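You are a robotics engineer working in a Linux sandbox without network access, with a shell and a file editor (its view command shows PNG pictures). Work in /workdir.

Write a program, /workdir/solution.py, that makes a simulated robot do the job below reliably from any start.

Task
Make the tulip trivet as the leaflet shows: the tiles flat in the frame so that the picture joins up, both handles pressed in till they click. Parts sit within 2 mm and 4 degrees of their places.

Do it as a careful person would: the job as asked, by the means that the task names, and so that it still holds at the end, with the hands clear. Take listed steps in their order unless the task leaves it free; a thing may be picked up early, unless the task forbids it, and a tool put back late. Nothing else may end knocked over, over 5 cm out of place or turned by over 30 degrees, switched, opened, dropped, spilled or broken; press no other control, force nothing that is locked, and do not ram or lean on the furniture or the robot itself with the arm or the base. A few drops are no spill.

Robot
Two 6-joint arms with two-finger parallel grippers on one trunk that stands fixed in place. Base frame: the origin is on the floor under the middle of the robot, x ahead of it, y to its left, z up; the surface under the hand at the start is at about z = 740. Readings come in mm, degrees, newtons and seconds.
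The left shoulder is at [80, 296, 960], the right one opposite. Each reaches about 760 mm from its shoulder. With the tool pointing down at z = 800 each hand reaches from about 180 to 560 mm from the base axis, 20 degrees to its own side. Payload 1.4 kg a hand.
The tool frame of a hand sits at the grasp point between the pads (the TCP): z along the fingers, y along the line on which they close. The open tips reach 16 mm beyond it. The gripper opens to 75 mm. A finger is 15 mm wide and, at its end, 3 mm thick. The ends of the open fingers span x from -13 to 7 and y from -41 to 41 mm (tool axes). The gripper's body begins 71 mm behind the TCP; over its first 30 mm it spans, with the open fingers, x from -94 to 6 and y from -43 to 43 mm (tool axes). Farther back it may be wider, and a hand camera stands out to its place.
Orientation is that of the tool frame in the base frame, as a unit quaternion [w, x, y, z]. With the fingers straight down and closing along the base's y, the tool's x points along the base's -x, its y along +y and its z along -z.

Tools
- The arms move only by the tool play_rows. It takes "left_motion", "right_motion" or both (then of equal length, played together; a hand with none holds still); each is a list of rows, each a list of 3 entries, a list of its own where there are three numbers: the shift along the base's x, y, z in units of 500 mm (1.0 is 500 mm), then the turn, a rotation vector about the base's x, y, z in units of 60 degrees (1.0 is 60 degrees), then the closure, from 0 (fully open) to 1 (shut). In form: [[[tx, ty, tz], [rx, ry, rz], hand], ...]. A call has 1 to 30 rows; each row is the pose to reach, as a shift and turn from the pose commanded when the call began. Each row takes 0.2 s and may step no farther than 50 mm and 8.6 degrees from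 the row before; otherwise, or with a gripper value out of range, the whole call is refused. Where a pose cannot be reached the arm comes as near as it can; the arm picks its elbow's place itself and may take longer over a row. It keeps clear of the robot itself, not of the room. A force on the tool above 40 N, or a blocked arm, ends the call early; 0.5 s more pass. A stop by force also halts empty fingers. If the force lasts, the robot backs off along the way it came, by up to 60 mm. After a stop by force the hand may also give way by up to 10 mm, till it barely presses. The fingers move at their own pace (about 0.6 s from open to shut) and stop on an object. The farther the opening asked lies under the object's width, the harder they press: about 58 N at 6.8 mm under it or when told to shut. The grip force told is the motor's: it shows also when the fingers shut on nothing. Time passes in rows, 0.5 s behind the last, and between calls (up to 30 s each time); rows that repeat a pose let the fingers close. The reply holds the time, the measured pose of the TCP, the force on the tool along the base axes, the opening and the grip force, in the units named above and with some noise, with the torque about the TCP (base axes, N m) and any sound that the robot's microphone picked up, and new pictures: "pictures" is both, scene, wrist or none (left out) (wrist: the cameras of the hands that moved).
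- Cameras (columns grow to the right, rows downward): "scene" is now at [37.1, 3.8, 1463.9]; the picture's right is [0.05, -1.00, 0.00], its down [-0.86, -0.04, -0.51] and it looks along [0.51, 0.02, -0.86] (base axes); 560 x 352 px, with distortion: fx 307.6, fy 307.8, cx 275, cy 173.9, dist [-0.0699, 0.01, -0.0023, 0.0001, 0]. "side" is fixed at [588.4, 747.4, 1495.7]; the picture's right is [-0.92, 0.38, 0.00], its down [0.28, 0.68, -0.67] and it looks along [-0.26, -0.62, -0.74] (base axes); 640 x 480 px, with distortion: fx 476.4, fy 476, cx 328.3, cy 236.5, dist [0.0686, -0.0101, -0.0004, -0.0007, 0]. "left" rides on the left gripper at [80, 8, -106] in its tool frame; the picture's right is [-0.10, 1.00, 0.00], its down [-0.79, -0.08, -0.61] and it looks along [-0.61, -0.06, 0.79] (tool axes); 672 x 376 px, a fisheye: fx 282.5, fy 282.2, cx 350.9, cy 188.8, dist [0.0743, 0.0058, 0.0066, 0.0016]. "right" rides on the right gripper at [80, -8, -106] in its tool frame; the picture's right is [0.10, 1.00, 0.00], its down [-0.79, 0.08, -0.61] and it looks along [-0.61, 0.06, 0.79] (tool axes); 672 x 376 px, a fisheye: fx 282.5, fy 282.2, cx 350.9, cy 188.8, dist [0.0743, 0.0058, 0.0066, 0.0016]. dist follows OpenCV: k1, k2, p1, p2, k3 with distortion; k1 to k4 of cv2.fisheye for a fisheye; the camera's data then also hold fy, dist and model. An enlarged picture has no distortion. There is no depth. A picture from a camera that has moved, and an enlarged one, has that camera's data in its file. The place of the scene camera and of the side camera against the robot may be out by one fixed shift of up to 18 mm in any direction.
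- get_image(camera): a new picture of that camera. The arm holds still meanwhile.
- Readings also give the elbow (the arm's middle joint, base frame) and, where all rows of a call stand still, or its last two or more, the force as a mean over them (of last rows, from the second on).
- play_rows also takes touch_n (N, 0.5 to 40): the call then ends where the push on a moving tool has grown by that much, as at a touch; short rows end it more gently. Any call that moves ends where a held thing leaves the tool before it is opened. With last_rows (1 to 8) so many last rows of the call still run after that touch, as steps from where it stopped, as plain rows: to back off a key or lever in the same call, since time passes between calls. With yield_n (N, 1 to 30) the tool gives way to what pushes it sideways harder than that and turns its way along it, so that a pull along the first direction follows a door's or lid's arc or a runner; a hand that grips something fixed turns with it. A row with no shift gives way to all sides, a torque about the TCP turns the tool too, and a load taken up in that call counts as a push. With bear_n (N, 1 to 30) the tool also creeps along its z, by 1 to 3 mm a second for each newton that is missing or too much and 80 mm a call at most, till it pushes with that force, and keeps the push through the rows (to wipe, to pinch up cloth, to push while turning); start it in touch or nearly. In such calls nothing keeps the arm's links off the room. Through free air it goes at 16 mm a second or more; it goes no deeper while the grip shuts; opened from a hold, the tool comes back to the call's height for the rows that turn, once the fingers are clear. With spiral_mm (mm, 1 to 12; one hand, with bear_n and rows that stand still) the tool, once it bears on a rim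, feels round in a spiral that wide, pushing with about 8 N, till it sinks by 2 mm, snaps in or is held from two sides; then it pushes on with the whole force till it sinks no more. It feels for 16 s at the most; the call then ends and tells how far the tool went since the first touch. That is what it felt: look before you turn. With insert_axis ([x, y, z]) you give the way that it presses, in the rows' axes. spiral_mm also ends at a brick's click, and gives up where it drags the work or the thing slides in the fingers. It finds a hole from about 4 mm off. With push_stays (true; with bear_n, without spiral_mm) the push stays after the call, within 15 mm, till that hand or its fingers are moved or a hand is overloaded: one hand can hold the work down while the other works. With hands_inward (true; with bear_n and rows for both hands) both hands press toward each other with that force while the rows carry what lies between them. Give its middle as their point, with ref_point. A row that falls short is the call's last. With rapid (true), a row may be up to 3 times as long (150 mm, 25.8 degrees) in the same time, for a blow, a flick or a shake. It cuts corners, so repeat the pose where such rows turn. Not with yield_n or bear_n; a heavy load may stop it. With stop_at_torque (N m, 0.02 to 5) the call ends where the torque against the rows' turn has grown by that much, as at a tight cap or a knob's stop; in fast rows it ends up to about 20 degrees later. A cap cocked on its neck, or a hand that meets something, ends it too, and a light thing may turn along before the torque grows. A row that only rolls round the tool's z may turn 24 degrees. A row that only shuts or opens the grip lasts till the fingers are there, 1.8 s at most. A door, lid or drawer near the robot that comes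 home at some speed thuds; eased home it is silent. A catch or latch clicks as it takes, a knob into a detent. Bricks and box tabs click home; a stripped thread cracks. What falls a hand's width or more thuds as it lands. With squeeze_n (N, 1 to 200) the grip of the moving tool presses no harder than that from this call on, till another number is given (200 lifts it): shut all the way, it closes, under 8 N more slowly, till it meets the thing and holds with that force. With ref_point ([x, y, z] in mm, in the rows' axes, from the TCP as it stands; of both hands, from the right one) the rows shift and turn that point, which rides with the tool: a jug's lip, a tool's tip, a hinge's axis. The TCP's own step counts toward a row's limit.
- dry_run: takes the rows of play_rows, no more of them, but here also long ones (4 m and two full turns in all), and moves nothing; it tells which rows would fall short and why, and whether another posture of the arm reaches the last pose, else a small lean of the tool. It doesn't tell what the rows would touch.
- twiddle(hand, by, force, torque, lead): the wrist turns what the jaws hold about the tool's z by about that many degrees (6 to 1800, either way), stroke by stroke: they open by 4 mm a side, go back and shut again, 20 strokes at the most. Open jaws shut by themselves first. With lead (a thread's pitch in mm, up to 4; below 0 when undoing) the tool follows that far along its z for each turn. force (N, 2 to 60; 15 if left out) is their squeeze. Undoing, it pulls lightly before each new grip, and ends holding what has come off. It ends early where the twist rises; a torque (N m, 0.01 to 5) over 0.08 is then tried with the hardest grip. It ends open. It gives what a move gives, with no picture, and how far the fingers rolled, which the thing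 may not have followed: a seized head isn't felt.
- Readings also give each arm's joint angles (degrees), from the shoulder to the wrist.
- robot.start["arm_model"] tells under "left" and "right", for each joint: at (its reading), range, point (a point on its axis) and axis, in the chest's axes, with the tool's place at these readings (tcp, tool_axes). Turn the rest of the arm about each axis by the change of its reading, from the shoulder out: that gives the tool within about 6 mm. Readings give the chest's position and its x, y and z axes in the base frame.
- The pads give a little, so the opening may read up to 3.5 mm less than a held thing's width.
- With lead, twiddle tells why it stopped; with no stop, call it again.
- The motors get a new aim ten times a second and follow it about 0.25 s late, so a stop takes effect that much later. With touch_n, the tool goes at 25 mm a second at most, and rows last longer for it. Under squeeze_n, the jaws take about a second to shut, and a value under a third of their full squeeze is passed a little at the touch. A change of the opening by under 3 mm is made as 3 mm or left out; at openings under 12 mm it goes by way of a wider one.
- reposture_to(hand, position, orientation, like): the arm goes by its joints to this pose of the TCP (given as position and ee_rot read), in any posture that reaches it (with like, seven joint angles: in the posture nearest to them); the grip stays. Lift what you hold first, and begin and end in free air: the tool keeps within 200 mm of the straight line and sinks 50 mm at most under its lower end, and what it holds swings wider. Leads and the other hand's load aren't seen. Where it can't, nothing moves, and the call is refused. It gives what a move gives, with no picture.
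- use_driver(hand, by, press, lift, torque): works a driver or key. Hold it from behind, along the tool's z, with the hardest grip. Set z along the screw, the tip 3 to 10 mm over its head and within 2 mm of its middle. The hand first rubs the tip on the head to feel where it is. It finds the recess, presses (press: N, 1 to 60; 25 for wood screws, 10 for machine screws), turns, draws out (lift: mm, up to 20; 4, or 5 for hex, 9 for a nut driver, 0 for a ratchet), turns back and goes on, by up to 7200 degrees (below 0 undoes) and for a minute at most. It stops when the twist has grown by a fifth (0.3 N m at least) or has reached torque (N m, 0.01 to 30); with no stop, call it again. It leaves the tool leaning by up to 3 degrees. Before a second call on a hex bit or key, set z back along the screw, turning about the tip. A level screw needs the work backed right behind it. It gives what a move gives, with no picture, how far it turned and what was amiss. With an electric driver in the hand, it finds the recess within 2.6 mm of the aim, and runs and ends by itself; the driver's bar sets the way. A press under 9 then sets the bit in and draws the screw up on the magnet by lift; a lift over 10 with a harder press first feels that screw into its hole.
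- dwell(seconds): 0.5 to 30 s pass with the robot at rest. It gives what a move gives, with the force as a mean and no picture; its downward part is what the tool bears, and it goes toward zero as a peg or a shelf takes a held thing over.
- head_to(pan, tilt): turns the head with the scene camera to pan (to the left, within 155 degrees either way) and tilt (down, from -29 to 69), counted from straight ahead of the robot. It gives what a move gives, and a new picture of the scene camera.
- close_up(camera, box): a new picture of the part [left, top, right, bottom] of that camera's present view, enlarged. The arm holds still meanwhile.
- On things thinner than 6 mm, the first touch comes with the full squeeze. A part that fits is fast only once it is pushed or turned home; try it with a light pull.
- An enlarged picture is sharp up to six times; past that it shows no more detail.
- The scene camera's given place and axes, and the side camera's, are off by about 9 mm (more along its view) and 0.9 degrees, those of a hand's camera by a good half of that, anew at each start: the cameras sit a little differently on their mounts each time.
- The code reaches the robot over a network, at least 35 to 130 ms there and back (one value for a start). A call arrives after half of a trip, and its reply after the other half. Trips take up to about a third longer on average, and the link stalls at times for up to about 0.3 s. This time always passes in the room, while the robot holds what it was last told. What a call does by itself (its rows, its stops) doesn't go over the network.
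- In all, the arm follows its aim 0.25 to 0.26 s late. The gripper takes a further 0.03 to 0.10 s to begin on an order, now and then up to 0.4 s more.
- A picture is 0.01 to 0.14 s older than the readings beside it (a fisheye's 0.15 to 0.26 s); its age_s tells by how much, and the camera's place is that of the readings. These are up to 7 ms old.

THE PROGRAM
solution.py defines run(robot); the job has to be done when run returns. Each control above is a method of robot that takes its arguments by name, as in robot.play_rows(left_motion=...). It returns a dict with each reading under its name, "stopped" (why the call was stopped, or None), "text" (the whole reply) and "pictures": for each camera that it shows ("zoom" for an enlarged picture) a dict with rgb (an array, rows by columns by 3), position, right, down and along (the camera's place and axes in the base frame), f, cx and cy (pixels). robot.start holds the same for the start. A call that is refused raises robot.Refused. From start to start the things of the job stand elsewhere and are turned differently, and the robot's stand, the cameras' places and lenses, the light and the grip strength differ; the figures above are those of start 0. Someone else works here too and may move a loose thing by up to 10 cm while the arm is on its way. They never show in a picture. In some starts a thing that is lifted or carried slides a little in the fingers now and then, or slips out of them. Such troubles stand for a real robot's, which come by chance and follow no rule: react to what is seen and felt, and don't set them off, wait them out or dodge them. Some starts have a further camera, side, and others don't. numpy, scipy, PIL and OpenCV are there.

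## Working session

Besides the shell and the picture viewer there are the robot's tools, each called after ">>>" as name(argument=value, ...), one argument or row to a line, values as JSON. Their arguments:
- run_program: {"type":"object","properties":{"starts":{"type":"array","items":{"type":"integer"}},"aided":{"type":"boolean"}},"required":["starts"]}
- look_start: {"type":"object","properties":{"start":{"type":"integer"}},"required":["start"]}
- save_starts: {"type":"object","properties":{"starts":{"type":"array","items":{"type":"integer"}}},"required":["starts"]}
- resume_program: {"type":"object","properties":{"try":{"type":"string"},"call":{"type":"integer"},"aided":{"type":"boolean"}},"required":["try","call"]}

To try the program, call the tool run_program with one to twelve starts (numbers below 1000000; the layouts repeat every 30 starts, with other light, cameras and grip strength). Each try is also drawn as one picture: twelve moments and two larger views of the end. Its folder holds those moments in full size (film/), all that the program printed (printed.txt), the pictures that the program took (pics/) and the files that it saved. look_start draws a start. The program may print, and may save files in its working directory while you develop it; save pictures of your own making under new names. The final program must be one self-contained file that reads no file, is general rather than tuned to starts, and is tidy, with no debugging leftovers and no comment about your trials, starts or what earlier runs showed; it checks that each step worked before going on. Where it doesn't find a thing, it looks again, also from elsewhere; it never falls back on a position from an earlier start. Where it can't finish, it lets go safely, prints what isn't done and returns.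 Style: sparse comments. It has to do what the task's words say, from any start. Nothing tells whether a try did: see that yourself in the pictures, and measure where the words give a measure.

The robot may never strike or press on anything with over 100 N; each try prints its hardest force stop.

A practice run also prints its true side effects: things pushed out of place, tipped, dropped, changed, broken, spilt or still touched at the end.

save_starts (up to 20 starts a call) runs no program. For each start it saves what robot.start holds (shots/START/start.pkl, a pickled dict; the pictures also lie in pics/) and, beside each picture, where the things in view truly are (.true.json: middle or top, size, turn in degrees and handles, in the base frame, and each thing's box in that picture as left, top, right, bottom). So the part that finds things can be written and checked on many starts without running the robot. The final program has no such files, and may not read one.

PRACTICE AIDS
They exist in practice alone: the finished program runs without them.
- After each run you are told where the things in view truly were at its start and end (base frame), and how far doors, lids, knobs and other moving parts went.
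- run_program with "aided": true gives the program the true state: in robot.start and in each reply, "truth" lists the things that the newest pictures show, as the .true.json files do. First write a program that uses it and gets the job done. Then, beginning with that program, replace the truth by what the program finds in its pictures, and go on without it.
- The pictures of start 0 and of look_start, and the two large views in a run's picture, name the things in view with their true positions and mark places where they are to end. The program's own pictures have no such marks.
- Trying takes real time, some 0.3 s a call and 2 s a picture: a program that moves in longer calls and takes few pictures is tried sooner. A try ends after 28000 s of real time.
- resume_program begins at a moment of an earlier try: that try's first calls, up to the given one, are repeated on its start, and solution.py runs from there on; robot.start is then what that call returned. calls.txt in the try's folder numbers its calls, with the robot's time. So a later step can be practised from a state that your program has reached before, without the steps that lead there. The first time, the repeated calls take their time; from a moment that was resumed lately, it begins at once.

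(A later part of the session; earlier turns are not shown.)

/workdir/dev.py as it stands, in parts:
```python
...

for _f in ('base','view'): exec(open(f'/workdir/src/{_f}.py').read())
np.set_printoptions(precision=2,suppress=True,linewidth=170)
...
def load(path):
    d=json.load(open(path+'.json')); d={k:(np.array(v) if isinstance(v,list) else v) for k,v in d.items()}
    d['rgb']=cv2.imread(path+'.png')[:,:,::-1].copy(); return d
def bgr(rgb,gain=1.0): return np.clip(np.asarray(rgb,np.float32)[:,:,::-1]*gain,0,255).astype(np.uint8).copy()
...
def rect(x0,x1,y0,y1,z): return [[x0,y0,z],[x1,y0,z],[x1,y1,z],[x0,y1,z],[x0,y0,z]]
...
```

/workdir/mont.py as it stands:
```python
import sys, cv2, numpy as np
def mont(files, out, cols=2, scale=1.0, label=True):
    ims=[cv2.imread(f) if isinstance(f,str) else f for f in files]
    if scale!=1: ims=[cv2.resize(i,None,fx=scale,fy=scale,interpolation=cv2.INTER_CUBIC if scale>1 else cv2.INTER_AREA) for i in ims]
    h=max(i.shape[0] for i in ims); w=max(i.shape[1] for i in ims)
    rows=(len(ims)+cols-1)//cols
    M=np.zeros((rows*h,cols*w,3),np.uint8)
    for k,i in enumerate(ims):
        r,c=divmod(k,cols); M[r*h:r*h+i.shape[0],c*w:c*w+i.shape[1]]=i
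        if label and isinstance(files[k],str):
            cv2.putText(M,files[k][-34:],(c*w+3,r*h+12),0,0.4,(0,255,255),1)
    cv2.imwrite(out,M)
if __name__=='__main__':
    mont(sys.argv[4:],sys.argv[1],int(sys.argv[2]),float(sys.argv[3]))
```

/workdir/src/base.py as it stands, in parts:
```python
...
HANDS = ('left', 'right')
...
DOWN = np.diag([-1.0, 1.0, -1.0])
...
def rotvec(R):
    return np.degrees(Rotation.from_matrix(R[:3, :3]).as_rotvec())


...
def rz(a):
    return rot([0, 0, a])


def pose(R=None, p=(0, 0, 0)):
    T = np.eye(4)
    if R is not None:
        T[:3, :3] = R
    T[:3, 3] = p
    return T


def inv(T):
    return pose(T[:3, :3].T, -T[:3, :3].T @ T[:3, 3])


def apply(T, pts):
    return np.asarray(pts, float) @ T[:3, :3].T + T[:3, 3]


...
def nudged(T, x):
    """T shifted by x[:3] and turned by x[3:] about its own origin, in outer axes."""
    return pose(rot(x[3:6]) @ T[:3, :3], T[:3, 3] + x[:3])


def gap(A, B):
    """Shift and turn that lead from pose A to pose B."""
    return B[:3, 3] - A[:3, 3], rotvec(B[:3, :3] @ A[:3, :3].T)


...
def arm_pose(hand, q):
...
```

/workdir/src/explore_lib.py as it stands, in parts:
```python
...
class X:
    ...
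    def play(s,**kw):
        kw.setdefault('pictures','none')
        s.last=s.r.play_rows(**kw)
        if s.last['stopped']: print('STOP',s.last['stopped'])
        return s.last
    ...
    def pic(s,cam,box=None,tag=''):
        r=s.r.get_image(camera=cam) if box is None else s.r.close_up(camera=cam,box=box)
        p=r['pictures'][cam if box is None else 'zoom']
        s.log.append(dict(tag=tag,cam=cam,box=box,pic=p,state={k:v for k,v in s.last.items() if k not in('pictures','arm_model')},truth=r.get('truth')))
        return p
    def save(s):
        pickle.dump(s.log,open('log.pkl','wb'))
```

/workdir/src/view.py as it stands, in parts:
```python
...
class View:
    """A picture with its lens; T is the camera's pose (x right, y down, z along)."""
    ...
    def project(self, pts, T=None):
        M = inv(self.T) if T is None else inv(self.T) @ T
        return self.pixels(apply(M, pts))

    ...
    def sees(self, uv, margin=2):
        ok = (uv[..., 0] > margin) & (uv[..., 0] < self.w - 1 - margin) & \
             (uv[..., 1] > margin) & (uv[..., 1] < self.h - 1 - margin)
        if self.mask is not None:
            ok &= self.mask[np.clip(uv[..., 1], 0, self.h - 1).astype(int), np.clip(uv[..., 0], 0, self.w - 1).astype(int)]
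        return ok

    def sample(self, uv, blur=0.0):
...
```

```bash
cd /workdir; cat > src/edges.py <<'EOF'


# ---------------------------------------------------------------- fitting models to edges

def brightness(rgb):
    return np.log(rgb @ np.array([0.3, 0.55, 0.15], np.float32) + 8.0)


def find_edges(view, T, pts, dirs, outs, reach, slope, spread=2.0):
    """Looks across each model edge for the picture's edge.

    slope maps colour profiles (inside to outside) to an edge strength between their samples.
    Gives the pixels found, the normals and the strengths.
    """
    uv = view.project(pts, T)
    tan = view.project(pts + 0.3 * dirs, T) - uv
    tan /= np.linalg.norm(tan, axis=1, keepdims=True) + 1e-9
    nor = np.stack([-tan[:, 1], tan[:, 0]], 1)
    nor *= np.where(((view.project(pts + 0.3 * outs, T) - uv) * nor).sum(1) < 0, -1, 1)[:, None]
    step = 0.5 if reach < 8 else 1.0
    s = np.arange(-reach - 2 * step, reach + 2.1 * step, step)
    grid = uv[:, None] + s[None, :, None] * nor[:, None]
    rgb = sum(view.sample(grid + t * spread * tan[:, None], 0.7 * step / 0.5) for t in (-1, -0.5, 0, 0.5, 1)) / 5
    g = slope(rgb) / step
    mid = (s[1:] + s[:-1]) / 2
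    peak = (g[:, 1:-1] >= g[:, :-2]) & (g[:, 1:-1] >= g[:, 2:]) & view.sees(grid[:, 1:-2])
    k = np.argmax(np.where(peak, g[:, 1:-1], 0) * (1 - 0.5 * (mid[1:-1] / (reach + step)) ** 2), 1) + 1
    i = np.arange(len(pts))
    a, b, c = g[i, k - 1], g[i, k], g[i, k + 1]
    at = mid[k] + step * np.clip(0.5 * (a - c) / np.minimum(a - 2 * b + c, -1e-9), -0.5, 0.5)
    return uv + at[:, None] * nor, nor, np.where(peak[i, k - 1], np.maximum(b, 0), 0) * view.sees(uv)


def rising(rgb):
    return np.diff(brightness(rgb), axis=1)


def falling(rgb):
    return -rising(rgb)


def settle(T, terms, sigma, prior=None, pivot=(0, 0, 0), rounds=4):
    """Robust pose that puts model points on the edges found.

    terms: (view, points, pixels, normals, weights); prior: (pose, mm, degrees).
    """
    P = pose(None, pivot)
    steps = np.diag([0.1] * 3 + [0.05] * 3)

    def misfit(M):
        return np.concatenate([((v.project(p, M) - uv) * n).sum(1) for v, p, uv, n, _ in terms])

    def moved(x):
        return nudged(T @ P, x) @ inv(P)

    weight = np.concatenate([t[4] for t in terms])
    for k in range(rounds):
        r = misfit(T)
        J = np.stack([(misfit(moved(d)) - r) / d.sum() for d in steps], 1)
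        s = sigma * (2.0 if k == 0 else 1.0)
        w = weight / (1 + (r / s) ** 2) ** 2 / s ** 2
        H, g = J.T @ (J * w[:, None]) + 1e-3 * np.eye(6), J.T @ (w * r)
        if prior is not None:
            stiff = 1 / np.concatenate([np.broadcast_to(prior[1], 3), np.broadcast_to(prior[2], 3)]) ** 2
            H, g = H + np.diag(stiff), g + stiff * np.concatenate(gap(prior[0] @ P, T @ P))
        T = moved(-np.linalg.solve(H, g))
    return T, misfit(T), H
EOF
sed -i "s/for _f in ('base','view')/for _f in ('base','view','edges')/" dev.py
cat > t_geo.py <<'EOF'
exec(open('dev.py').read())
def box_edges(hx,hy,z0,z1,cam,step=4,margin=22,bottom=True):
    P=[];D=[];O=[]
    for ax,s in ((0,1),(0,-1),(1,1),(1,-1)):
        h=(hx,hy); o=np.zeros(3); o[ax]=s; d=np.zeros(3); d[1-ax]=1
        z=z0 if bottom and cam[ax]*s>h[ax] else z1
        t=np.arange(-h[1-ax]+margin,h[1-ax]-margin+0.1,step)
        P.append(o*h[ax]+t[:,None]*d+[0,0,z]); D.append(np.tile(d,(len(t),1))); O.append(np.tile(o,(len(t),1)))
    return np.concatenate(P),np.concatenate(D),np.concatenate(O)
def fit(views,T,reaches,board=True):
    for reach in reaches:
        terms=[]
        for v in views:
            cam=apply(inv(T),v.T[:3,3])
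            for E,sl in ((box_edges(69,127,0,14,cam,3),rising),(box_edges(100,370,-13,0,cam,6,3,False),falling))[:2 if board else 1]:
                uv,n,g=find_edges(v,T,*E,reach,sl); ok=g>0.02
                if ok.any(): terms.append((v,E[0][ok],uv[ok],n[ok],np.minimum(g[ok]/0.1,1)))
        T,r,H=settle(T,terms,max(0.4,reach/4))
        print(reach,len(r),np.median(np.abs(r)),T[:3,3],rotvec(T))
    return T,terms
if __name__=='__main__':
    P='runs/005_start0/pics/'
    V=[View(load(P+f'00{i}_zoom')) for i in (6,7,8,9)]; S=View(load(P+'005_scene'))
    T=pose(None,[464,60,753])
    T,_=fit([S],T,(8,4,2,2))
    T,terms=fit(V+[S],T,(8,4,2,2))
    for v,p,uv,n,w in terms: 
        r=((v.project(p,T)-uv)*n).sum(1); print(len(p),np.median(r),r.std())
    ims=[]
    xs=np.arange(110,-110,-1/6); ys=np.arange(140,-140,-1/6)
    G=np.stack([*np.meshgrid(xs,ys,indexing='ij'),np.full((len(xs),len(ys)),14.)],-1)
    acc=0;cnt=0
    for v in V:
        uv=v.project(G,T); m=v.sees(uv)[...,None]; acc=acc+v.sample(uv)*m; cnt=cnt+m
    im=acc/np.maximum(cnt,1); np.save('v/rect.npy',im)
    L=im.mean(-1)
    def prof(p,c):
        d=np.diff(p); k=[i for i in range(1,len(d)-1) if abs(d[i])>1.2 and abs(d[i])>=abs(d[i-1]) and abs(d[i])>abs(d[i+1])]
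        print([(round(float(c[i]-1/12),1),round(float(d[i]),1)) for i in k])
    print('cam',apply(inv(T),S.T[:3,3]))
    print('y'); prof(L[(xs>10)&(xs<25)].mean(0),ys); prof(L[(xs>30)&(xs<35)].mean(0),ys); prof(L[(xs>55+17)&(xs<58+17)].mean(0),ys)
    print('x'); prof(L[:,(ys>-20)&(ys<20)].mean(1),xs); prof(L[:,(ys>110)&(ys<113)].mean(1),xs);prof(L[:,(ys<-110)&(ys>-113)].mean(1),xs)
EOF
python3 t_geo.py
```

```text
8 516 0.22472409733947102 [457.65  57.59 763.46] [-0.77 -0.18  0.02]
4 517 0.18704553638564758 [457.93  57.86 763.61] [-0.86  0.2  -0.04]
2 509 0.17438071761186658 [457.92  57.85 763.73] [-0.87  0.27 -0.03]
2 509 0.17672849738694085 [457.97  57.83 763.65] [-0.87  0.24 -0.04]
8 990 0.26478925164591705 [457.26  57.7  764.79] [-0.86  0.11 -0.05]
4 994 0.2382291585284717 [457.63  57.89 764.26] [-0.9   0.1  -0.07]
2 987 0.22480104701272235 [457.73  57.91 764.15] [-0.87  0.12 -0.03]
2 985 0.22208769287995136 [457.74  57.91 764.16] [-0.87  0.14 -0.04]
86 0.13781406038098126 0.27489652345655163
43 -0.17097017007399634 0.220041244741092
66 0.07598301714506658 0.5474329484783115
44 -0.11448234918727611 0.21031943526293967
92 0.210646169222807 0.33815040586968587
38 -0.40881018458386703 0.34836740274501193
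69 0.11225648925598264 0.4527665764001169
38 -0.8948978802938161 0.2751808745313514
206 0.2498940339788337 0.20943556514129347
303 -0.02734980525800611 0.4111594281604887
cam [-420.19  -68.69  699.56]
y
[(127.9, 1.7), (127.1, -11.7), (126.3, 2.1), (95.6, -1.6), (94.9, 2.3), (87.8, 1.3), (86.9, -9.5), (85.8, -11.3), (84.9, 14.7), (84.1, -1.5), (30.6, -8.9), (29.8, 13.6), (28.8, -12.9), (27.8, -5.2), (26.9, 13.4), (26.3, -1.7), (-27.6, -9.8), (-28.4, 13.5), (-29.4, -11.9), (-30.9, 10.7), (-77.4, -1.6), (-85.6, -9.6), (-86.6, 12.0), (-94.6, -3.1), (-95.2, 5.1), (-126.2, -2.9), (-127.1, 8.6), (-128.1, 2.7)]
[(127.8, 2.8), (127.1, -12.7), (126.4, 2.4), (115.3, -7.7), (113.4, -6.0), (111.9, -1.9), (109.4, 1.4), (108.3, 8.9), (107.1, 9.2), (95.6, -3.5), (95.1, 3.4), (87.1, -9.9), (86.4, 1.7), (85.8, -12.5), (84.9, 14.6), (83.9, -1.6), (30.6, -8.4), (29.8, 11.6), (28.8, -10.1), (27.8, -6.2), (26.9, 10.4), (26.3, -1.3), (-27.4, -6.1), (-28.4, 13.0), (-29.6, -11.5), (-30.9, 9.7), (-31.4, -1.5), (-77.6, -1.3), (-85.6, -7.4), (-86.6, 11.2), (-94.6, -2.2), (-95.2, 4.4), (-106.7, -10.3), (-108.2, -6.4), (-113.2, 8.0), (-114.9, 9.2), (-126.4, -3.5), (-127.1, 4.7), (-128.1, 4.3), (-129.2, 1.9)]
[(134.8, -1.6), (133.9, 5.7), (132.9, -1.3), (111.3, -4.3), (110.8, -5.1), (110.3, 4.4), (109.8, 1.6), (109.3, -1.3), (10.3, -1.9), (-78.1, -2.7), (-103.2, -1.8), (-104.2, -3.4), (-106.1, -1.4), (-111.4, 3.1), (-111.7, 4.5), (-116.6, 1.4), (-129.4, 1.8), (-134.6, -7.1), (-134.9, -7.0), (-135.6, 2.6)]
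x
[(90.6, -2.3), (89.7, 16.1), (88.6, -1.8), (69.9, 1.4), (68.9, -14.3), (67.9, 1.7), (58.2, -6.4), (57.4, 1.7), (56.6, -13.8), (55.4, 2.9), (54.9, -2.4), (53.7, 16.3), (52.7, -1.8), (1.4, -6.3), (0.6, 6.6), (-0.3, -11.5), (-1.1, 3.4), (-1.9, -10.5), (-2.8, 1.7), (-3.4, -2.4), (-4.3, 19.2), (-5.1, -2.4), (-56.3, 1.3), (-57.1, -8.3), (-57.8, 10.7), (-67.1, 2.5), (-68.1, -17.9), (-68.9, 1.7), (-69.6, -5.2), (-75.1, -1.5), (-75.9, 11.6), (-77.6, 9.6), (-79.6, 1.7), (-106.4, -18.4), (-107.3, 1.9), (-107.8, -6.7), (-108.3, 2.6), (-109.4, 1.3)]
[(108.6, 3.0), (108.2, 3.1), (107.7, 3.2), (106.9, 2.5), (106.4, 1.8), (105.7, 1.9), (97.7, -3.5), (97.1, -3.1), (96.4, -3.1), (96.1, -3.0), (95.6, -4.1), (95.2, -4.2), (94.9, -4.2), (94.1, -2.9), (93.2, -2.4), (92.7, -2.2), (90.7, -2.2), (89.6, 21.6), (88.9, 3.2), (88.6, -2.5), (73.6, 3.3), (72.6, -2.5), (71.9, -1.5), (70.9, -1.6), (70.2, 5.0), (69.1, -20.3), (68.6, 8.6), (54.2, -1.6), (36.7, -6.9), (35.1, 1.9), (33.9, -12.3), (29.2, 6.9), (28.6, 13.5), (-27.6, -7.2), (-29.1, 1.4), (-30.1, -10.1), (-35.3, 11.5), (-35.8, 11.4), (-36.4, 4.4), (-36.9, -1.2), (-67.4, -1.9), (-68.1, 5.9), (-68.9, -19.3), (-69.8, 1.8), (-73.6, 21.2), (-74.1, 6.2), (-75.1, 2.9), (-75.4, 1.5), (-81.1, -15.3), (-81.9, 1.8), (-83.6, -1.5), (-84.1, 3.7), (-84.8, 1.6), (-86.1, 12.2), (-87.9, 2.4), (-105.3, -5.8), (-105.8, -6.0), (-106.8, -17.3), (-107.3, -3.9), (-107.6, 1.5)]
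[(109.4, 3.6), (109.1, 1.7), (108.6, 3.0), (107.4, 3.4), (106.4, 5.2), (105.9, 4.4), (102.6, -15.1), (101.9, -16.1), (100.7, 12.2), (100.4, -10.4), (99.6, -12.7), (98.4, 7.2), (96.7, 10.9), (95.1, 1.9), (94.6, -1.4), (93.9, -12.6), (92.7, -8.0), (92.1, 28.0), (91.6, -26.1), (90.9, -1.9), (89.2, 30.6), (88.7, -3.2), (88.2, -9.5), (81.4, -1.8), (79.7, -22.5), (79.4, -22.3), (78.9, -11.4), (76.2, 3.1), (75.4, 1.4), (75.1, 1.2), (74.6, 9.9), (73.9, 14.5), (73.2, 5.6), (69.4, -8.6), (68.7, -6.3), (68.2, 2.9), (36.4, -5.5), (33.9, -10.4), (28.6, 13.6), (-27.8, -9.7), (-29.3, 1.6), (-30.1, -10.3), (-35.1, 10.8), (-35.8, 14.0), (-69.1, -18.1), (-72.8, -3.6), (-73.8, 14.5), (-74.3, 2.4), (-75.4, 3.1), (-75.8, 3.1), (-76.1, 3.0), (-77.9, 3.4), (-79.8, 1.6), (-81.1, -10.7), (-81.6, -4.7), (-82.1, 1.5), (-84.3, 3.4), (-85.1, 3.8), (-85.8, 6.2), (-104.9, 1.7), (-105.3, -2.8), (-106.8, -21.2), (-107.3, -10.0), (-107.6, 3.8)]
```

```bash
cd /workdir; cat > t_kp.py <<'EOF'
exec(open('dev.py').read())
def rawq(h,r): 
    return np.array([-r[0],r[1],r[3],r[4],r[5]-90,r[6]])*[1,1,1,1,-1,1] if h=='left' else np.array([r[0],r[1],r[3],r[4],90-r[5],-r[6]])*[1,1,1,1,-1,1]
def jac(h,q):
    T=arm_pose(h,q); return np.stack([np.concatenate(gap(T,arm_pose(h,q+d)))/0.01 for d in np.eye(6)*0.01],1)
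for run in ('007_start0','007_start1'):
  L=pickle.load(open('runs/'+run+'/log.pkl','rb'))
  for h in HANDS:
    for half in (L[1:84],L[84:]):
        lag=np.array([l[h]['qc']-l[h]['q'] for l in half])
        tau=np.array([jac(h,l[h]['q']).T@np.concatenate([np.array(l[h]['F'])*57.3/1000,l[h]['M']]) for l in half])
        k=[np.polyfit(np.radians(lag[:,j]),-tau[:,j],1) for j in range(6)]
        print(run,h,np.array(k).T[0],np.array(k).T[1],np.array([np.corrcoef(lag[:,j],-tau[:,j])[0,1] for j in range(6)]))
L=pickle.load(open('runs/007_start0/log.pkl','rb')); h='left'
for l in L[1:84:2]:
    print('%-12s'%l['tag'][:12],l[h]['qc']-l[h]['q'],-jac(h,l[h]['q']).T@np.concatenate([np.array(l[h]['F'])*57.3/1000,l[h]['M']]))
EOF
python3 t_kp.py
cat > src/e4.py <<'EOF'
def run(robot):
    x=X(robot)
    x.last=robot.head_to(pan=0,tilt=58)
    rows={h:x.rows(h,pose(rz(40*s)@DOWN,[215,490*s,1000]),40) for h,s in (('left',1),('right',-1))}
    n=max(len(r) for r in rows.values())+2
    x.play(**{h+'_motion':r+[r[-1]]*(n-len(r)) for h,r in rows.items()})
    v=View(x.pic('scene'))
    truth=x.log[-1]['truth']
    truth=truth['things'] if isinstance(truth,dict) else truth
    def zoom(p,k,tag):
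        u=v.project(np.array(p,float)); w=v.w/k/2; h=v.h/k/2
        u=np.clip(u,[w,h],[v.w-w,v.h-h])
        x.pic('scene',[float(u[0]-w),float(u[1]-h),float(u[0]+w),float(u[1]+h)],tag)
    for y in (-300,300): zoom([450,y,750],2.2*300/v.f[0],'half')
    for t in truth:
        if 'tile' in t['name'] or 'handle' in t['name']: zoom(t['centre'],5.5,t['name'])
    x.save()
EOF
cat src/base.py src/view.py src/explore_lib.py src/e4.py > solution.py
```

```text
007_start0 left [  22.57  -28.76  107.52 -100.51    7.19   10.29] [-0.01 -0.07  0.31 -0.24 -0.02  0.03] [ 0.58 -0.81  0.93 -0.85  0.66  0.91]
007_start0 left [ 50.37 -20.97 100.1  -79.65  16.73  13.92] [ 0.03 -0.1   0.39  0.17 -0.02  0.03] [ 0.9  -0.9   0.96 -0.93  0.92  0.82]
007_start0 right [  39.99  -33.78  117.69 -102.86   10.36   -5.58] [-0.02 -0.09  0.45 -0.26  0.01 -0.02] [ 0.65 -0.85  0.95 -0.84  0.71 -0.72]
007_start0 right [  1.99 -26.04 104.35 -89.95  11.17 -12.37] [-0.01 -0.13  0.43  0.13  0.02 -0.04] [ 0.08 -0.92  0.96 -0.91  0.76 -0.86]
007_start1 left [ 27.35 -30.53 104.87 -99.77   9.57   9.73] [-0.05 -0.13  0.01 -0.33 -0.    0.03] [ 0.66 -0.89  0.94 -0.86  0.74  0.89]
007_start1 left [ 50.84 -18.82 100.17 -85.23  14.85  14.82] [-0.03 -0.11  0.08 -0.08 -0.    0.02] [ 0.91 -0.89  0.96 -0.91  0.84  0.85]
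007_start1 right [ 37.6  -31.66 121.1  -94.68   9.91  -5.43] [ 0.   -0.16  0.   -0.53  0.01 -0.02] [ 0.71 -0.86  0.92 -0.88  0.8  -0.68]
007_start1 right [  5.2  -23.65  98.77 -68.98  10.58 -11.92] [-0.02 -0.15  0.07 -0.16  0.01 -0.03] [ 0.2  -0.91  0.97 -0.95  0.8  -0.9 ]
arrive       [-0.55  1.58 -1.87 -0.57  0.94  0.75] [-0.31 -1.46 -2.79 -1.99 -0.11  0.18]
dwell        [-0.41  1.56 -1.67 -0.42  0.78  0.41] [-0.4  -1.24 -2.4  -1.7  -0.12  0.18]
from1 n1     [-0.54 -1.56  0.78 -1.27 -1.2  -1.15] [-0.17  0.84  2.14  1.68 -0.1  -0.1 ]
off          [-0.44 -1.48  0.36 -0.57 -0.7  -0.84] [-0.38  0.65  2.3   1.84 -0.19 -0.1 ]
dwell        [ 0.15  1.64 -1.86  0.97  0.65  0.49] [ 0.09 -0.61 -2.18 -1.79  0.06  0.15]
from1 n3     [-0.14 -1.79  0.69 -1.05 -0.73 -1.14] [ 0.02  0.55  2.25  1.9  -0.05 -0.16]
off          [-0.29 -1.7   0.89 -1.06 -0.92 -0.97] [-0.05  0.96  2.3   1.7  -0.06 -0.13]
dwell        [ 0.24  1.42 -1.69  1.3   0.78  0.51] [ 0.06 -0.24 -1.45 -1.26  0.03  0.13]
from1 n10    [-0.55 -1.54  0.67 -0.54 -0.38 -0.62] [-0.02  0.72  2.26  1.82 -0.04 -0.12]
off          [-0.37 -1.97  1.46 -1.5  -0.57 -0.59] [-0.09  0.36  1.84  1.57 -0.04 -0.13]
dwell        [ 0.33  1.3  -1.17  0.68  0.83  0.4 ] [ 0.41 -0.56 -1.89 -1.53  0.16  0.1 ]
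from1 n25    [-0.44 -1.62  0.85 -0.84 -0.6  -0.83] [-0.18  0.51  1.78  1.47 -0.13 -0.12]
off          [-0.36 -1.53  0.73 -0.94 -0.85 -1.02] [ 0.18  0.9   2.12  1.57  0.04 -0.13]
dwell        [ 0.54  1.47 -1.06  0.74  0.68  0.34] [ 0.48 -0.72 -1.5  -1.08  0.19  0.05]
ramp1        [ 0.52  1.24 -1.04  0.63  0.97  0.48] [ 0.54 -0.82 -1.89 -1.38  0.25  0.05]
ramp1        [ 0.44  1.26 -1.07  0.65  0.79  0.63] [-0.05 -1.08 -2.41 -1.74  0.01  0.15]
ramp1        [ 0.43  1.27 -0.82  0.34  0.72  0.57] [ 0.32 -0.46 -1.63 -1.33  0.18  0.06]
ramp1        [ 0.5   1.26 -1.01  0.56  0.6   0.46] [ 0.01 -1.09 -2.56 -1.92  0.06  0.13]
ramp1        [ 0.33  1.41 -1.11  0.57  0.9   0.63] [ 0.2  -0.63 -1.79 -1.4   0.11  0.11]
ramp1        [ 0.53  1.5  -1.31  0.78  0.62  0.52] [-0.   -0.98 -2.48 -1.89  0.04  0.17]
ramp1        [ 0.49  1.19 -1.    0.5   0.64  0.58] [ 0.25 -1.24 -2.51 -1.82  0.1   0.16]
ramp1        [ 0.48  1.48 -1.39  0.92  0.56  0.43] [ 0.15 -0.96 -2.61 -2.04  0.11  0.14]
ramp1        [ 0.4   1.37 -1.13  0.51  0.7   0.51] [-0.05 -1.15 -2.58 -1.91  0.04  0.19]
ramp1        [ 0.48  1.39 -1.06  0.5   0.7   0.48] [ 0.3  -0.95 -2.48 -1.9   0.17  0.12]
ramp-1       [ 0.12  1.09 -0.62  0.06  0.4   0.12] [ 0.07 -1.15 -2.36 -1.72  0.06  0.16]
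ramp-1       [-0.06  0.74 -0.15 -0.22  0.15 -0.19] [-0.5   0.48  0.93  0.66 -0.21  0.02]
ramp-1       [-0.16  0.5   0.05 -0.24 -0.13 -0.44] [-0.21  0.68  1.18  0.79 -0.12 -0.02]
ramp-1       [-0.4   0.05  0.6  -0.47 -0.34 -0.57] [-0.46  1.06  1.58  0.97 -0.22 -0.05]
ramp-1       [-0.51 -0.23  0.6  -0.35 -0.58 -0.71] [-0.08  1.23  1.84  1.15 -0.1  -0.11]
ramp-1       [-0.49 -0.39  0.68 -0.5  -0.64 -0.54] [-0.4   1.21  1.72  1.04 -0.2  -0.1 ]
ramp-1       [-0.52 -0.79  0.41 -0.45 -0.47 -0.61] [-0.03  0.81  1.93  1.46 -0.08 -0.1 ]
ramp-1       [-0.51 -1.12  0.68 -0.59 -0.42 -0.44] [-0.08  0.71  1.75  1.35 -0.07 -0.11]
ramp-1       [-0.58 -1.31  0.2  -0.35 -0.42 -0.43] [-0.12  0.46  1.75  1.48 -0.07 -0.12]
ramp-1       [-0.46 -1.68  0.54 -0.5  -0.68 -0.58] [-0.16  0.8   2.15  1.7  -0.16 -0.14]
dither1 1.5  [-0.1  -1.15 -0.51 -0.08 -0.29 -0.4 ] [ 0.23 -0.56  0.3   0.57  0.07 -0.09]
dither-1 1.5 [ 0.01  0.9  -0.64  0.48  0.62  0.17] [-0.16 -0.67 -1.77 -1.35  0.    0.13]
dither1 1.5  [-0.04 -1.37  0.29 -0.38 -0.14 -0.24] [-0.27 -0.46  0.16  0.4  -0.09 -0.05]
dither-1 1.5 [-0.07  0.67  0.09  0.19  0.46  0.28] [-0.02  0.25 -0.3  -0.41 -0.04  0.06]
dither1 1.5  [-0.04 -0.82 -0.31 -0.03  0.03 -0.02] [-0.4  -0.75 -0.6  -0.19 -0.17  0.07]
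dither-1 1.5 [-0.08  0.41 -0.64  0.36  0.2  -0.05] [-0.14 -0.45 -0.8  -0.54 -0.06  0.09]
dither1 2.0  [-0.2  -0.32 -0.45  0.03  0.16  0.03] [ 0.05 -0.46 -0.48 -0.19 -0.01  0.  ]
dither-1 2.0 [-0.11  0.39 -0.21  0.07  0.19  0.1 ] [0.03 0.37 0.33 0.09 0.04 0.01]
```

>>> run_program(
  starts=[0,1,2,3,4,5,6,7,8,9],
  aided=true,
)

```text
start 0: the program ran to its end; ended at 5 s after 13 calls; force stops 0; side effects: none; picture: runs/008_start0/film.png
truly, at the start (base frame, mm): yellow tulip tile middle [594.0, -252.0, 754.0], turned 151.0 degrees; red tulip tile middle [403.0, 259.0, 758.0], turned 159.0 degrees; purple tulip tile middle [450.0, 463.0, 755.0], turned -138.0 degrees; two-leaf tile middle [432.0, -180.0, 758.0], turned 104.0 degrees; stem tile middle [588.0, -51.0, 754.0], turned -90.0 degrees; one-leaf tile middle [523.0, 285.0, 758.0], turned 0.0 degrees; brass handle middle [444.0, 399.0, 773.0], turned 89.0 degrees; brass handle middle [458.0, -298.0, 756.0], turned -79.0 degrees; trivet frame middle [478.0, 80.0, 760.0], turned -90.0 degrees; kit board middle [478.0, 80.0, 752.0], turned -90.0 degrees
truly, at the end (base frame, mm): yellow tulip tile middle [594.0, -252.0, 754.0], turned 151.0 degrees; red tulip tile middle [403.0, 259.0, 758.0], turned 159.0 degrees; purple tulip tile middle [450.0, 463.0, 755.0], turned -138.0 degrees; two-leaf tile middle [432.0, -180.0, 758.0], turned 104.0 degrees; stem tile middle [588.0, -51.0, 754.0], turned -90.0 degrees; one-leaf tile middle [523.0, 285.0, 758.0], turned 0.0 degrees; brass handle middle [444.0, 399.0, 773.0], turned 89.0 degrees; brass handle middle [458.0, -298.0, 756.0], turned -79.0 degrees

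start 1: the program ran to its end; ended at 5 s after 13 calls; force stops 0; side effects: none; picture: runs/008_start1/film.png
truly, at the start (base frame, mm): yellow tulip tile middle [590.0, -303.0, 754.0], turned -80.0 degrees; red tulip tile middle [365.0, 158.0, 754.0], turned 113.0 degrees; purple tulip tile middle [526.0, 313.0, 758.0], turned 54.0 degrees; two-leaf tile middle [416.0, -215.0, 758.0], turned -49.0 degrees; stem tile middle [523.0, -230.0, 758.0], turned 180.0 degrees; one-leaf tile middle [542.0, 194.0, 758.0], turned 125.0 degrees; brass handle middle [431.0, 333.0, 759.0], turned 43.0 degrees; brass handle middle [576.0, -380.0, 754.0], turned -7.0 degrees; trivet frame middle [478.0, -20.0, 760.0], turned -90.0 degrees; kit board middle [478.0, -20.0, 752.0], turned -90.0 degrees
truly, at the end (base frame, mm): yellow tulip tile middle [590.0, -303.0, 754.0], turned -80.0 degrees; red tulip tile middle [365.0, 158.0, 754.0], turned 113.0 degrees; purple tulip tile middle [526.0, 313.0, 758.0], turned 54.0 degrees; two-leaf tile middle [416.0, -215.0, 758.0], turned -49.0 degrees; stem tile middle [523.0, -230.0, 758.0], turned 180.0 degrees; one-leaf tile middle [542.0, 194.0, 758.0], turned 125.0 degrees; brass handle middle [431.0, 333.0, 759.0], turned 43.0 degrees; brass handle middle [576.0, -380.0, 754.0], turned -7.0 degrees

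start 2: the program ran to its end; ended at 5 s after 13 calls; force stops 0; side effects: none; picture: runs/008_start2/film.png
truly, at the start (base frame, mm): yellow tulip tile middle [575.0, -340.0, 758.0], turned -63.0 degrees; red tulip tile middle [424.0, 173.0, 758.0], turned 149.0 degrees; purple tulip tile middle [554.0, 282.0, 758.0], turned -115.0 degrees; two-leaf tile middle [475.0, -239.0, 758.0], turned 82.0 degrees; stem tile middle [548.0, -248.0, 758.0], turned 4.0 degrees; one-leaf tile middle [513.0, 158.0, 758.0], turned -25.0 degrees; brass handle middle [411.0, 320.0, 759.0], turned -124.0 degrees; brass handle middle [475.0, -330.0, 759.0], turned 3.0 degrees
truly, at the end (base frame, mm): yellow tulip tile middle [575.0, -340.0, 758.0], turned -63.0 degrees; red tulip tile middle [424.0, 173.0, 758.0], turned 149.0 degrees; purple tulip tile middle [554.0, 282.0, 758.0], turned -115.0 degrees; two-leaf tile middle [475.0, -239.0, 758.0], turned 82.0 degrees; stem tile middle [548.0, -248.0, 758.0], turned 4.0 degrees; one-leaf tile middle [513.0, 158.0, 758.0], turned -25.0 degrees; brass handle middle [411.0, 320.0, 759.0], turned -124.0 degrees; brass handle middle [475.0, -330.0, 759.0], turned 3.0 degrees

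start 3: the program ran to its end; ended at 6 s after 13 calls; force stops 0; side effects: none; picture: runs/008_start3/film.png
truly, at the start (base frame, mm): yellow tulip tile middle [572.0, -411.0, 758.0], turned 16.0 degrees; red tulip tile middle [365.0, 114.0, 754.0], turned -102.0 degrees; purple tulip tile middle [585.0, 194.0, 756.0], turned -124.0 degrees; two-leaf tile middle [553.0, -503.0, 755.0], turned -128.0 degrees; stem tile middle [585.0, -297.0, 756.0], turned 101.0 degrees; one-leaf tile middle [523.0, 85.0, 758.0], turned 0.0 degrees; brass handle middle [419.0, 258.0, 753.0], turned 88.0 degrees; brass handle middle [440.0, -470.0, 758.0], turned -175.0 degrees; trivet frame middle [478.0, -120.0, 760.0], turned -90.0 degrees; kit board middle [478.0, -120.0, 752.0], turned -90.0 degrees
truly, at the end (base frame, mm): yellow tulip tile middle [572.0, -411.0, 758.0], turned 16.0 degrees; red tulip tile middle [365.0, 114.0, 754.0], turned -102.0 degrees; purple tulip tile middle [585.0, 194.0, 756.0], turned -124.0 degrees; two-leaf tile middle [553.0, -503.0, 755.0], turned -128.0 degrees; stem tile middle [585.0, -297.0, 756.0], turned 101.0 degrees; one-leaf tile middle [523.0, 85.0, 758.0], turned 0.0 degrees; brass handle middle [419.0, 258.0, 753.0], turned 88.0 degrees; brass handle middle [440.0, -470.0, 758.0], turned -175.0 degrees

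start 4: the program ran to its end; ended at 5 s after 13 calls; force stops 0; side effects: none; picture: runs/008_start4/film.png
truly, at the start (base frame, mm): yellow tulip tile middle [547.0, -307.0, 758.0], turned -34.0 degrees; red tulip tile middle [399.0, 227.0, 758.0], turned 107.0 degrees; purple tulip tile middle [362.0, 329.0, 754.0], turned 119.0 degrees; two-leaf tile middle [592.0, -400.0, 753.0], turned -155.0 degrees; stem tile middle [523.0, -230.0, 758.0], turned 180.0 degrees; one-leaf tile middle [557.0, 166.0, 758.0], turned 133.0 degrees; brass handle middle [495.0, 355.0, 754.0], turned 76.0 degrees; brass handle middle [415.0, -270.0, 759.0], turned 10.0 degrees; trivet frame middle [478.0, -20.0, 760.0], turned -90.0 degrees; kit board middle [478.0, -20.0, 752.0], turned -90.0 degrees; leaflet middle [733.0, 72.0, 873.0], turned -94.0 degrees
truly, at the end (base frame, mm): yellow tulip tile middle [547.0, -307.0, 758.0], turned -34.0 degrees; red tulip tile middle [399.0, 227.0, 758.0], turned 107.0 degrees; purple tulip tile middle [362.0, 329.0, 754.0], turned 119.0 degrees; two-leaf tile middle [592.0, -400.0, 753.0], turned -155.0 degrees; stem tile middle [523.0, -230.0, 758.0], turned 180.0 degrees; one-leaf tile middle [557.0, 166.0, 758.0], turned 133.0 degrees; brass handle middle [495.0, 355.0, 754.0], turned 76.0 degrees; brass handle middle [415.0, -270.0, 759.0], turned 10.0 degrees

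start 5: the program ran to its end; ended at 5 s after 13 calls; force stops 0; side effects: none; picture: runs/008_start5/film.png
truly, at the start (base frame, mm): yellow tulip tile middle [411.0, -175.0, 758.0], turned -11.0 degrees; red tulip tile middle [475.0, 204.0, 758.0], turned -19.0 degrees; purple tulip tile middle [463.0, 402.0, 758.0], turned 165.0 degrees; two-leaf tile middle [554.0, -357.0, 754.0], turned -66.0 degrees; stem tile middle [565.0, -165.0, 758.0], turned -167.0 degrees; one-leaf tile middle [575.0, 239.0, 758.0], turned -142.0 degrees; brass handle middle [576.0, 367.0, 757.0], turned -178.0 degrees; brass handle middle [496.0, -227.0, 759.0], turned -93.0 degrees; trivet frame middle [478.0, 30.0, 760.0], turned -90.0 degrees; kit board middle [478.0, 30.0, 752.0], turned -90.0 degrees
truly, at the end (base frame, mm): yellow tulip tile middle [411.0, -175.0, 758.0], turned -11.0 degrees; red tulip tile middle [475.0, 204.0, 758.0], turned -19.0 degrees; purple tulip tile middle [463.0, 402.0, 758.0], turned 165.0 degrees; two-leaf tile middle [554.0, -357.0, 754.0], turned -66.0 degrees; stem tile middle [565.0, -165.0, 758.0], turned -167.0 degrees; one-leaf tile middle [575.0, 239.0, 758.0], turned -142.0 degrees; brass handle middle [576.0, 367.0, 757.0], turned -178.0 degrees; brass handle middle [496.0, -227.0, 759.0], turned -93.0 degrees

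start 6: the program ran to its end; ended at 5 s after 13 calls; force stops 0; side effects: none; picture: runs/008_start6/film.png
truly, at the start (base frame, mm): yellow tulip tile middle [407.0, -483.0, 758.0], turned -141.0 degrees; red tulip tile middle [468.0, 66.0, 758.0], turned -123.0 degrees; purple tulip tile middle [547.0, 253.0, 757.0], turned -90.0 degrees; two-leaf tile middle [374.0, -328.0, 757.0], turned -137.0 degrees; stem tile middle [523.0, -330.0, 758.0], turned -180.0 degrees; one-leaf tile middle [588.0, 82.0, 755.0], turned -5.0 degrees; brass handle middle [398.0, 94.0, 759.0], turned -25.0 degrees; brass handle middle [537.0, -498.0, 752.0], turned -73.0 degrees
truly, at the end (base frame, mm): yellow tulip tile middle [407.0, -483.0, 758.0], turned -141.0 degrees; red tulip tile middle [468.0, 66.0, 758.0], turned -123.0 degrees; purple tulip tile middle [547.0, 253.0, 757.0], turned -90.0 degrees; two-leaf tile middle [374.0, -328.0, 757.0], turned -137.0 degrees; stem tile middle [523.0, -330.0, 758.0], turned -180.0 degrees; one-leaf tile middle [588.0, 82.0, 755.0], turned -5.0 degrees; brass handle middle [398.0, 94.0, 759.0], turned -25.0 degrees; brass handle middle [537.0, -498.0, 752.0], turned -73.0 degrees

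start 7: the program ran to its end; ended at 5 s after 13 calls; force stops 0; side effects: none; picture: runs/008_start7/film.png
truly, at the start (base frame, mm): yellow tulip tile middle [470.0, -432.0, 758.0], turned 74.0 degrees; red tulip tile middle [428.0, 306.0, 756.0], turned 29.0 degrees; purple tulip tile middle [550.0, 273.0, 758.0], turned 126.0 degrees; two-leaf tile middle [445.0, -306.0, 758.0], turned 142.0 degrees; stem tile middle [577.0, -250.0, 758.0], turned 69.0 degrees; one-leaf tile middle [539.0, 139.0, 758.0], turned 104.0 degrees; brass handle middle [366.0, 8.0, 754.0], turned -179.0 degrees; brass handle middle [370.0, -370.0, 752.0], turned -158.0 degrees; trivet frame middle [478.0, -70.0, 760.0], turned -90.0 degrees; kit board middle [478.0, -70.0, 752.0], turned -90.0 degrees
truly, at the end (base frame, mm): yellow tulip tile middle [470.0, -432.0, 758.0], turned 74.0 degrees; red tulip tile middle [428.0, 306.0, 756.0], turned 29.0 degrees; purple tulip tile middle [550.0, 273.0, 758.0], turned 126.0 degrees; two-leaf tile middle [445.0, -306.0, 758.0], turned 142.0 degrees; stem tile middle [577.0, -250.0, 758.0], turned 69.0 degrees; one-leaf tile middle [539.0, 139.0, 758.0], turned 104.0 degrees; brass handle middle [366.0, 8.0, 754.0], turned -179.0 degrees; brass handle middle [370.0, -370.0, 752.0], turned -158.0 degrees

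start 8: the program ran to its end; ended at 6 s after 13 calls; force stops 0; side effects: none; picture: runs/008_start8/film.png
truly, at the start (base frame, mm): yellow tulip tile middle [554.0, -395.0, 756.0], turned 3.0 degrees; red tulip tile middle [362.0, 156.0, 753.0], turned -80.0 degrees; purple tulip tile middle [499.0, 344.0, 758.0], turned -95.0 degrees; two-leaf tile middle [403.0, -217.0, 758.0], turned -24.0 degrees; stem tile middle [519.0, -197.0, 758.0], turned 33.0 degrees; one-leaf tile middle [577.0, 155.0, 758.0], turned 19.0 degrees; brass handle middle [410.0, 239.0, 759.0], turned 85.0 degrees; brass handle middle [466.0, -321.0, 759.0], turned -19.0 degrees; trivet frame middle [478.0, -20.0, 760.0], turned -90.0 degrees; kit board middle [478.0, -20.0, 752.0], turned -90.0 degrees
truly, at the end (base frame, mm): yellow tulip tile middle [554.0, -395.0, 756.0], turned 3.0 degrees; red tulip tile middle [362.0, 156.0, 753.0], turned -80.0 degrees; purple tulip tile middle [499.0, 344.0, 758.0], turned -95.0 degrees; two-leaf tile middle [403.0, -217.0, 758.0], turned -24.0 degrees; stem tile middle [519.0, -197.0, 758.0], turned 33.0 degrees; one-leaf tile middle [577.0, 155.0, 758.0], turned 19.0 degrees; brass handle middle [410.0, 239.0, 759.0], turned 85.0 degrees; brass handle middle [466.0, -321.0, 759.0], turned -19.0 degrees

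start 9: the program ran to its end; ended at 6 s after 13 calls; force stops 0; side effects: none; picture: runs/008_start9/film.png
truly, at the start (base frame, mm): yellow tulip tile middle [532.0, -400.0, 758.0], turned -124.0 degrees; red tulip tile middle [413.0, 283.0, 758.0], turned -4.0 degrees; purple tulip tile middle [408.0, 109.0, 758.0], turned 68.0 degrees; two-leaf tile middle [391.0, -284.0, 758.0], turned -149.0 degrees; stem tile middle [540.0, -295.0, 758.0], turned 171.0 degrees; one-leaf tile middle [537.0, 141.0, 758.0], turned -10.0 degrees; brass handle middle [442.0, 192.0, 759.0], turned -93.0 degrees; brass handle middle [418.0, -417.0, 759.0], turned 31.0 degrees; trivet frame middle [478.0, -70.0, 760.0], turned -90.0 degrees; kit board middle [478.0, -70.0, 752.0], turned -90.0 degrees
truly, at the end (base frame, mm): yellow tulip tile middle [532.0, -400.0, 758.0], turned -124.0 degrees; red tulip tile middle [413.0, 283.0, 758.0], turned -4.0 degrees; purple tulip tile middle [408.0, 109.0, 758.0], turned 68.0 degrees; two-leaf tile middle [391.0, -284.0, 758.0], turned -149.0 degrees; stem tile middle [540.0, -295.0, 758.0], turned 171.0 degrees; one-leaf tile middle [537.0, 141.0, 758.0], turned -10.0 degrees; brass handle middle [442.0, 192.0, 759.0], turned -93.0 degrees; brass handle middle [418.0, -417.0, 759.0], turned 31.0 degrees
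```

```bash
cd /workdir; python3 - <<'EOF'
exec(open('dev.py').read())
ims=[];im2=[]
for s in range(10):
    L=pickle.load(open(f'runs/008_start{s}/log.pkl','rb'))
    for l in L:
        if 'handle' in l['tag']: ims.append(bgr(l['pic']['rgb'])[25:325,130:430])
    if s in (1,5,6): im2+=[bgr(l['pic']['rgb']) for l in L[:3]]
mont(ims,'v/a.png',5,1.0); mont(im2,'v/b.png',3,1.0)
EOF
```

```text
(no output)
```

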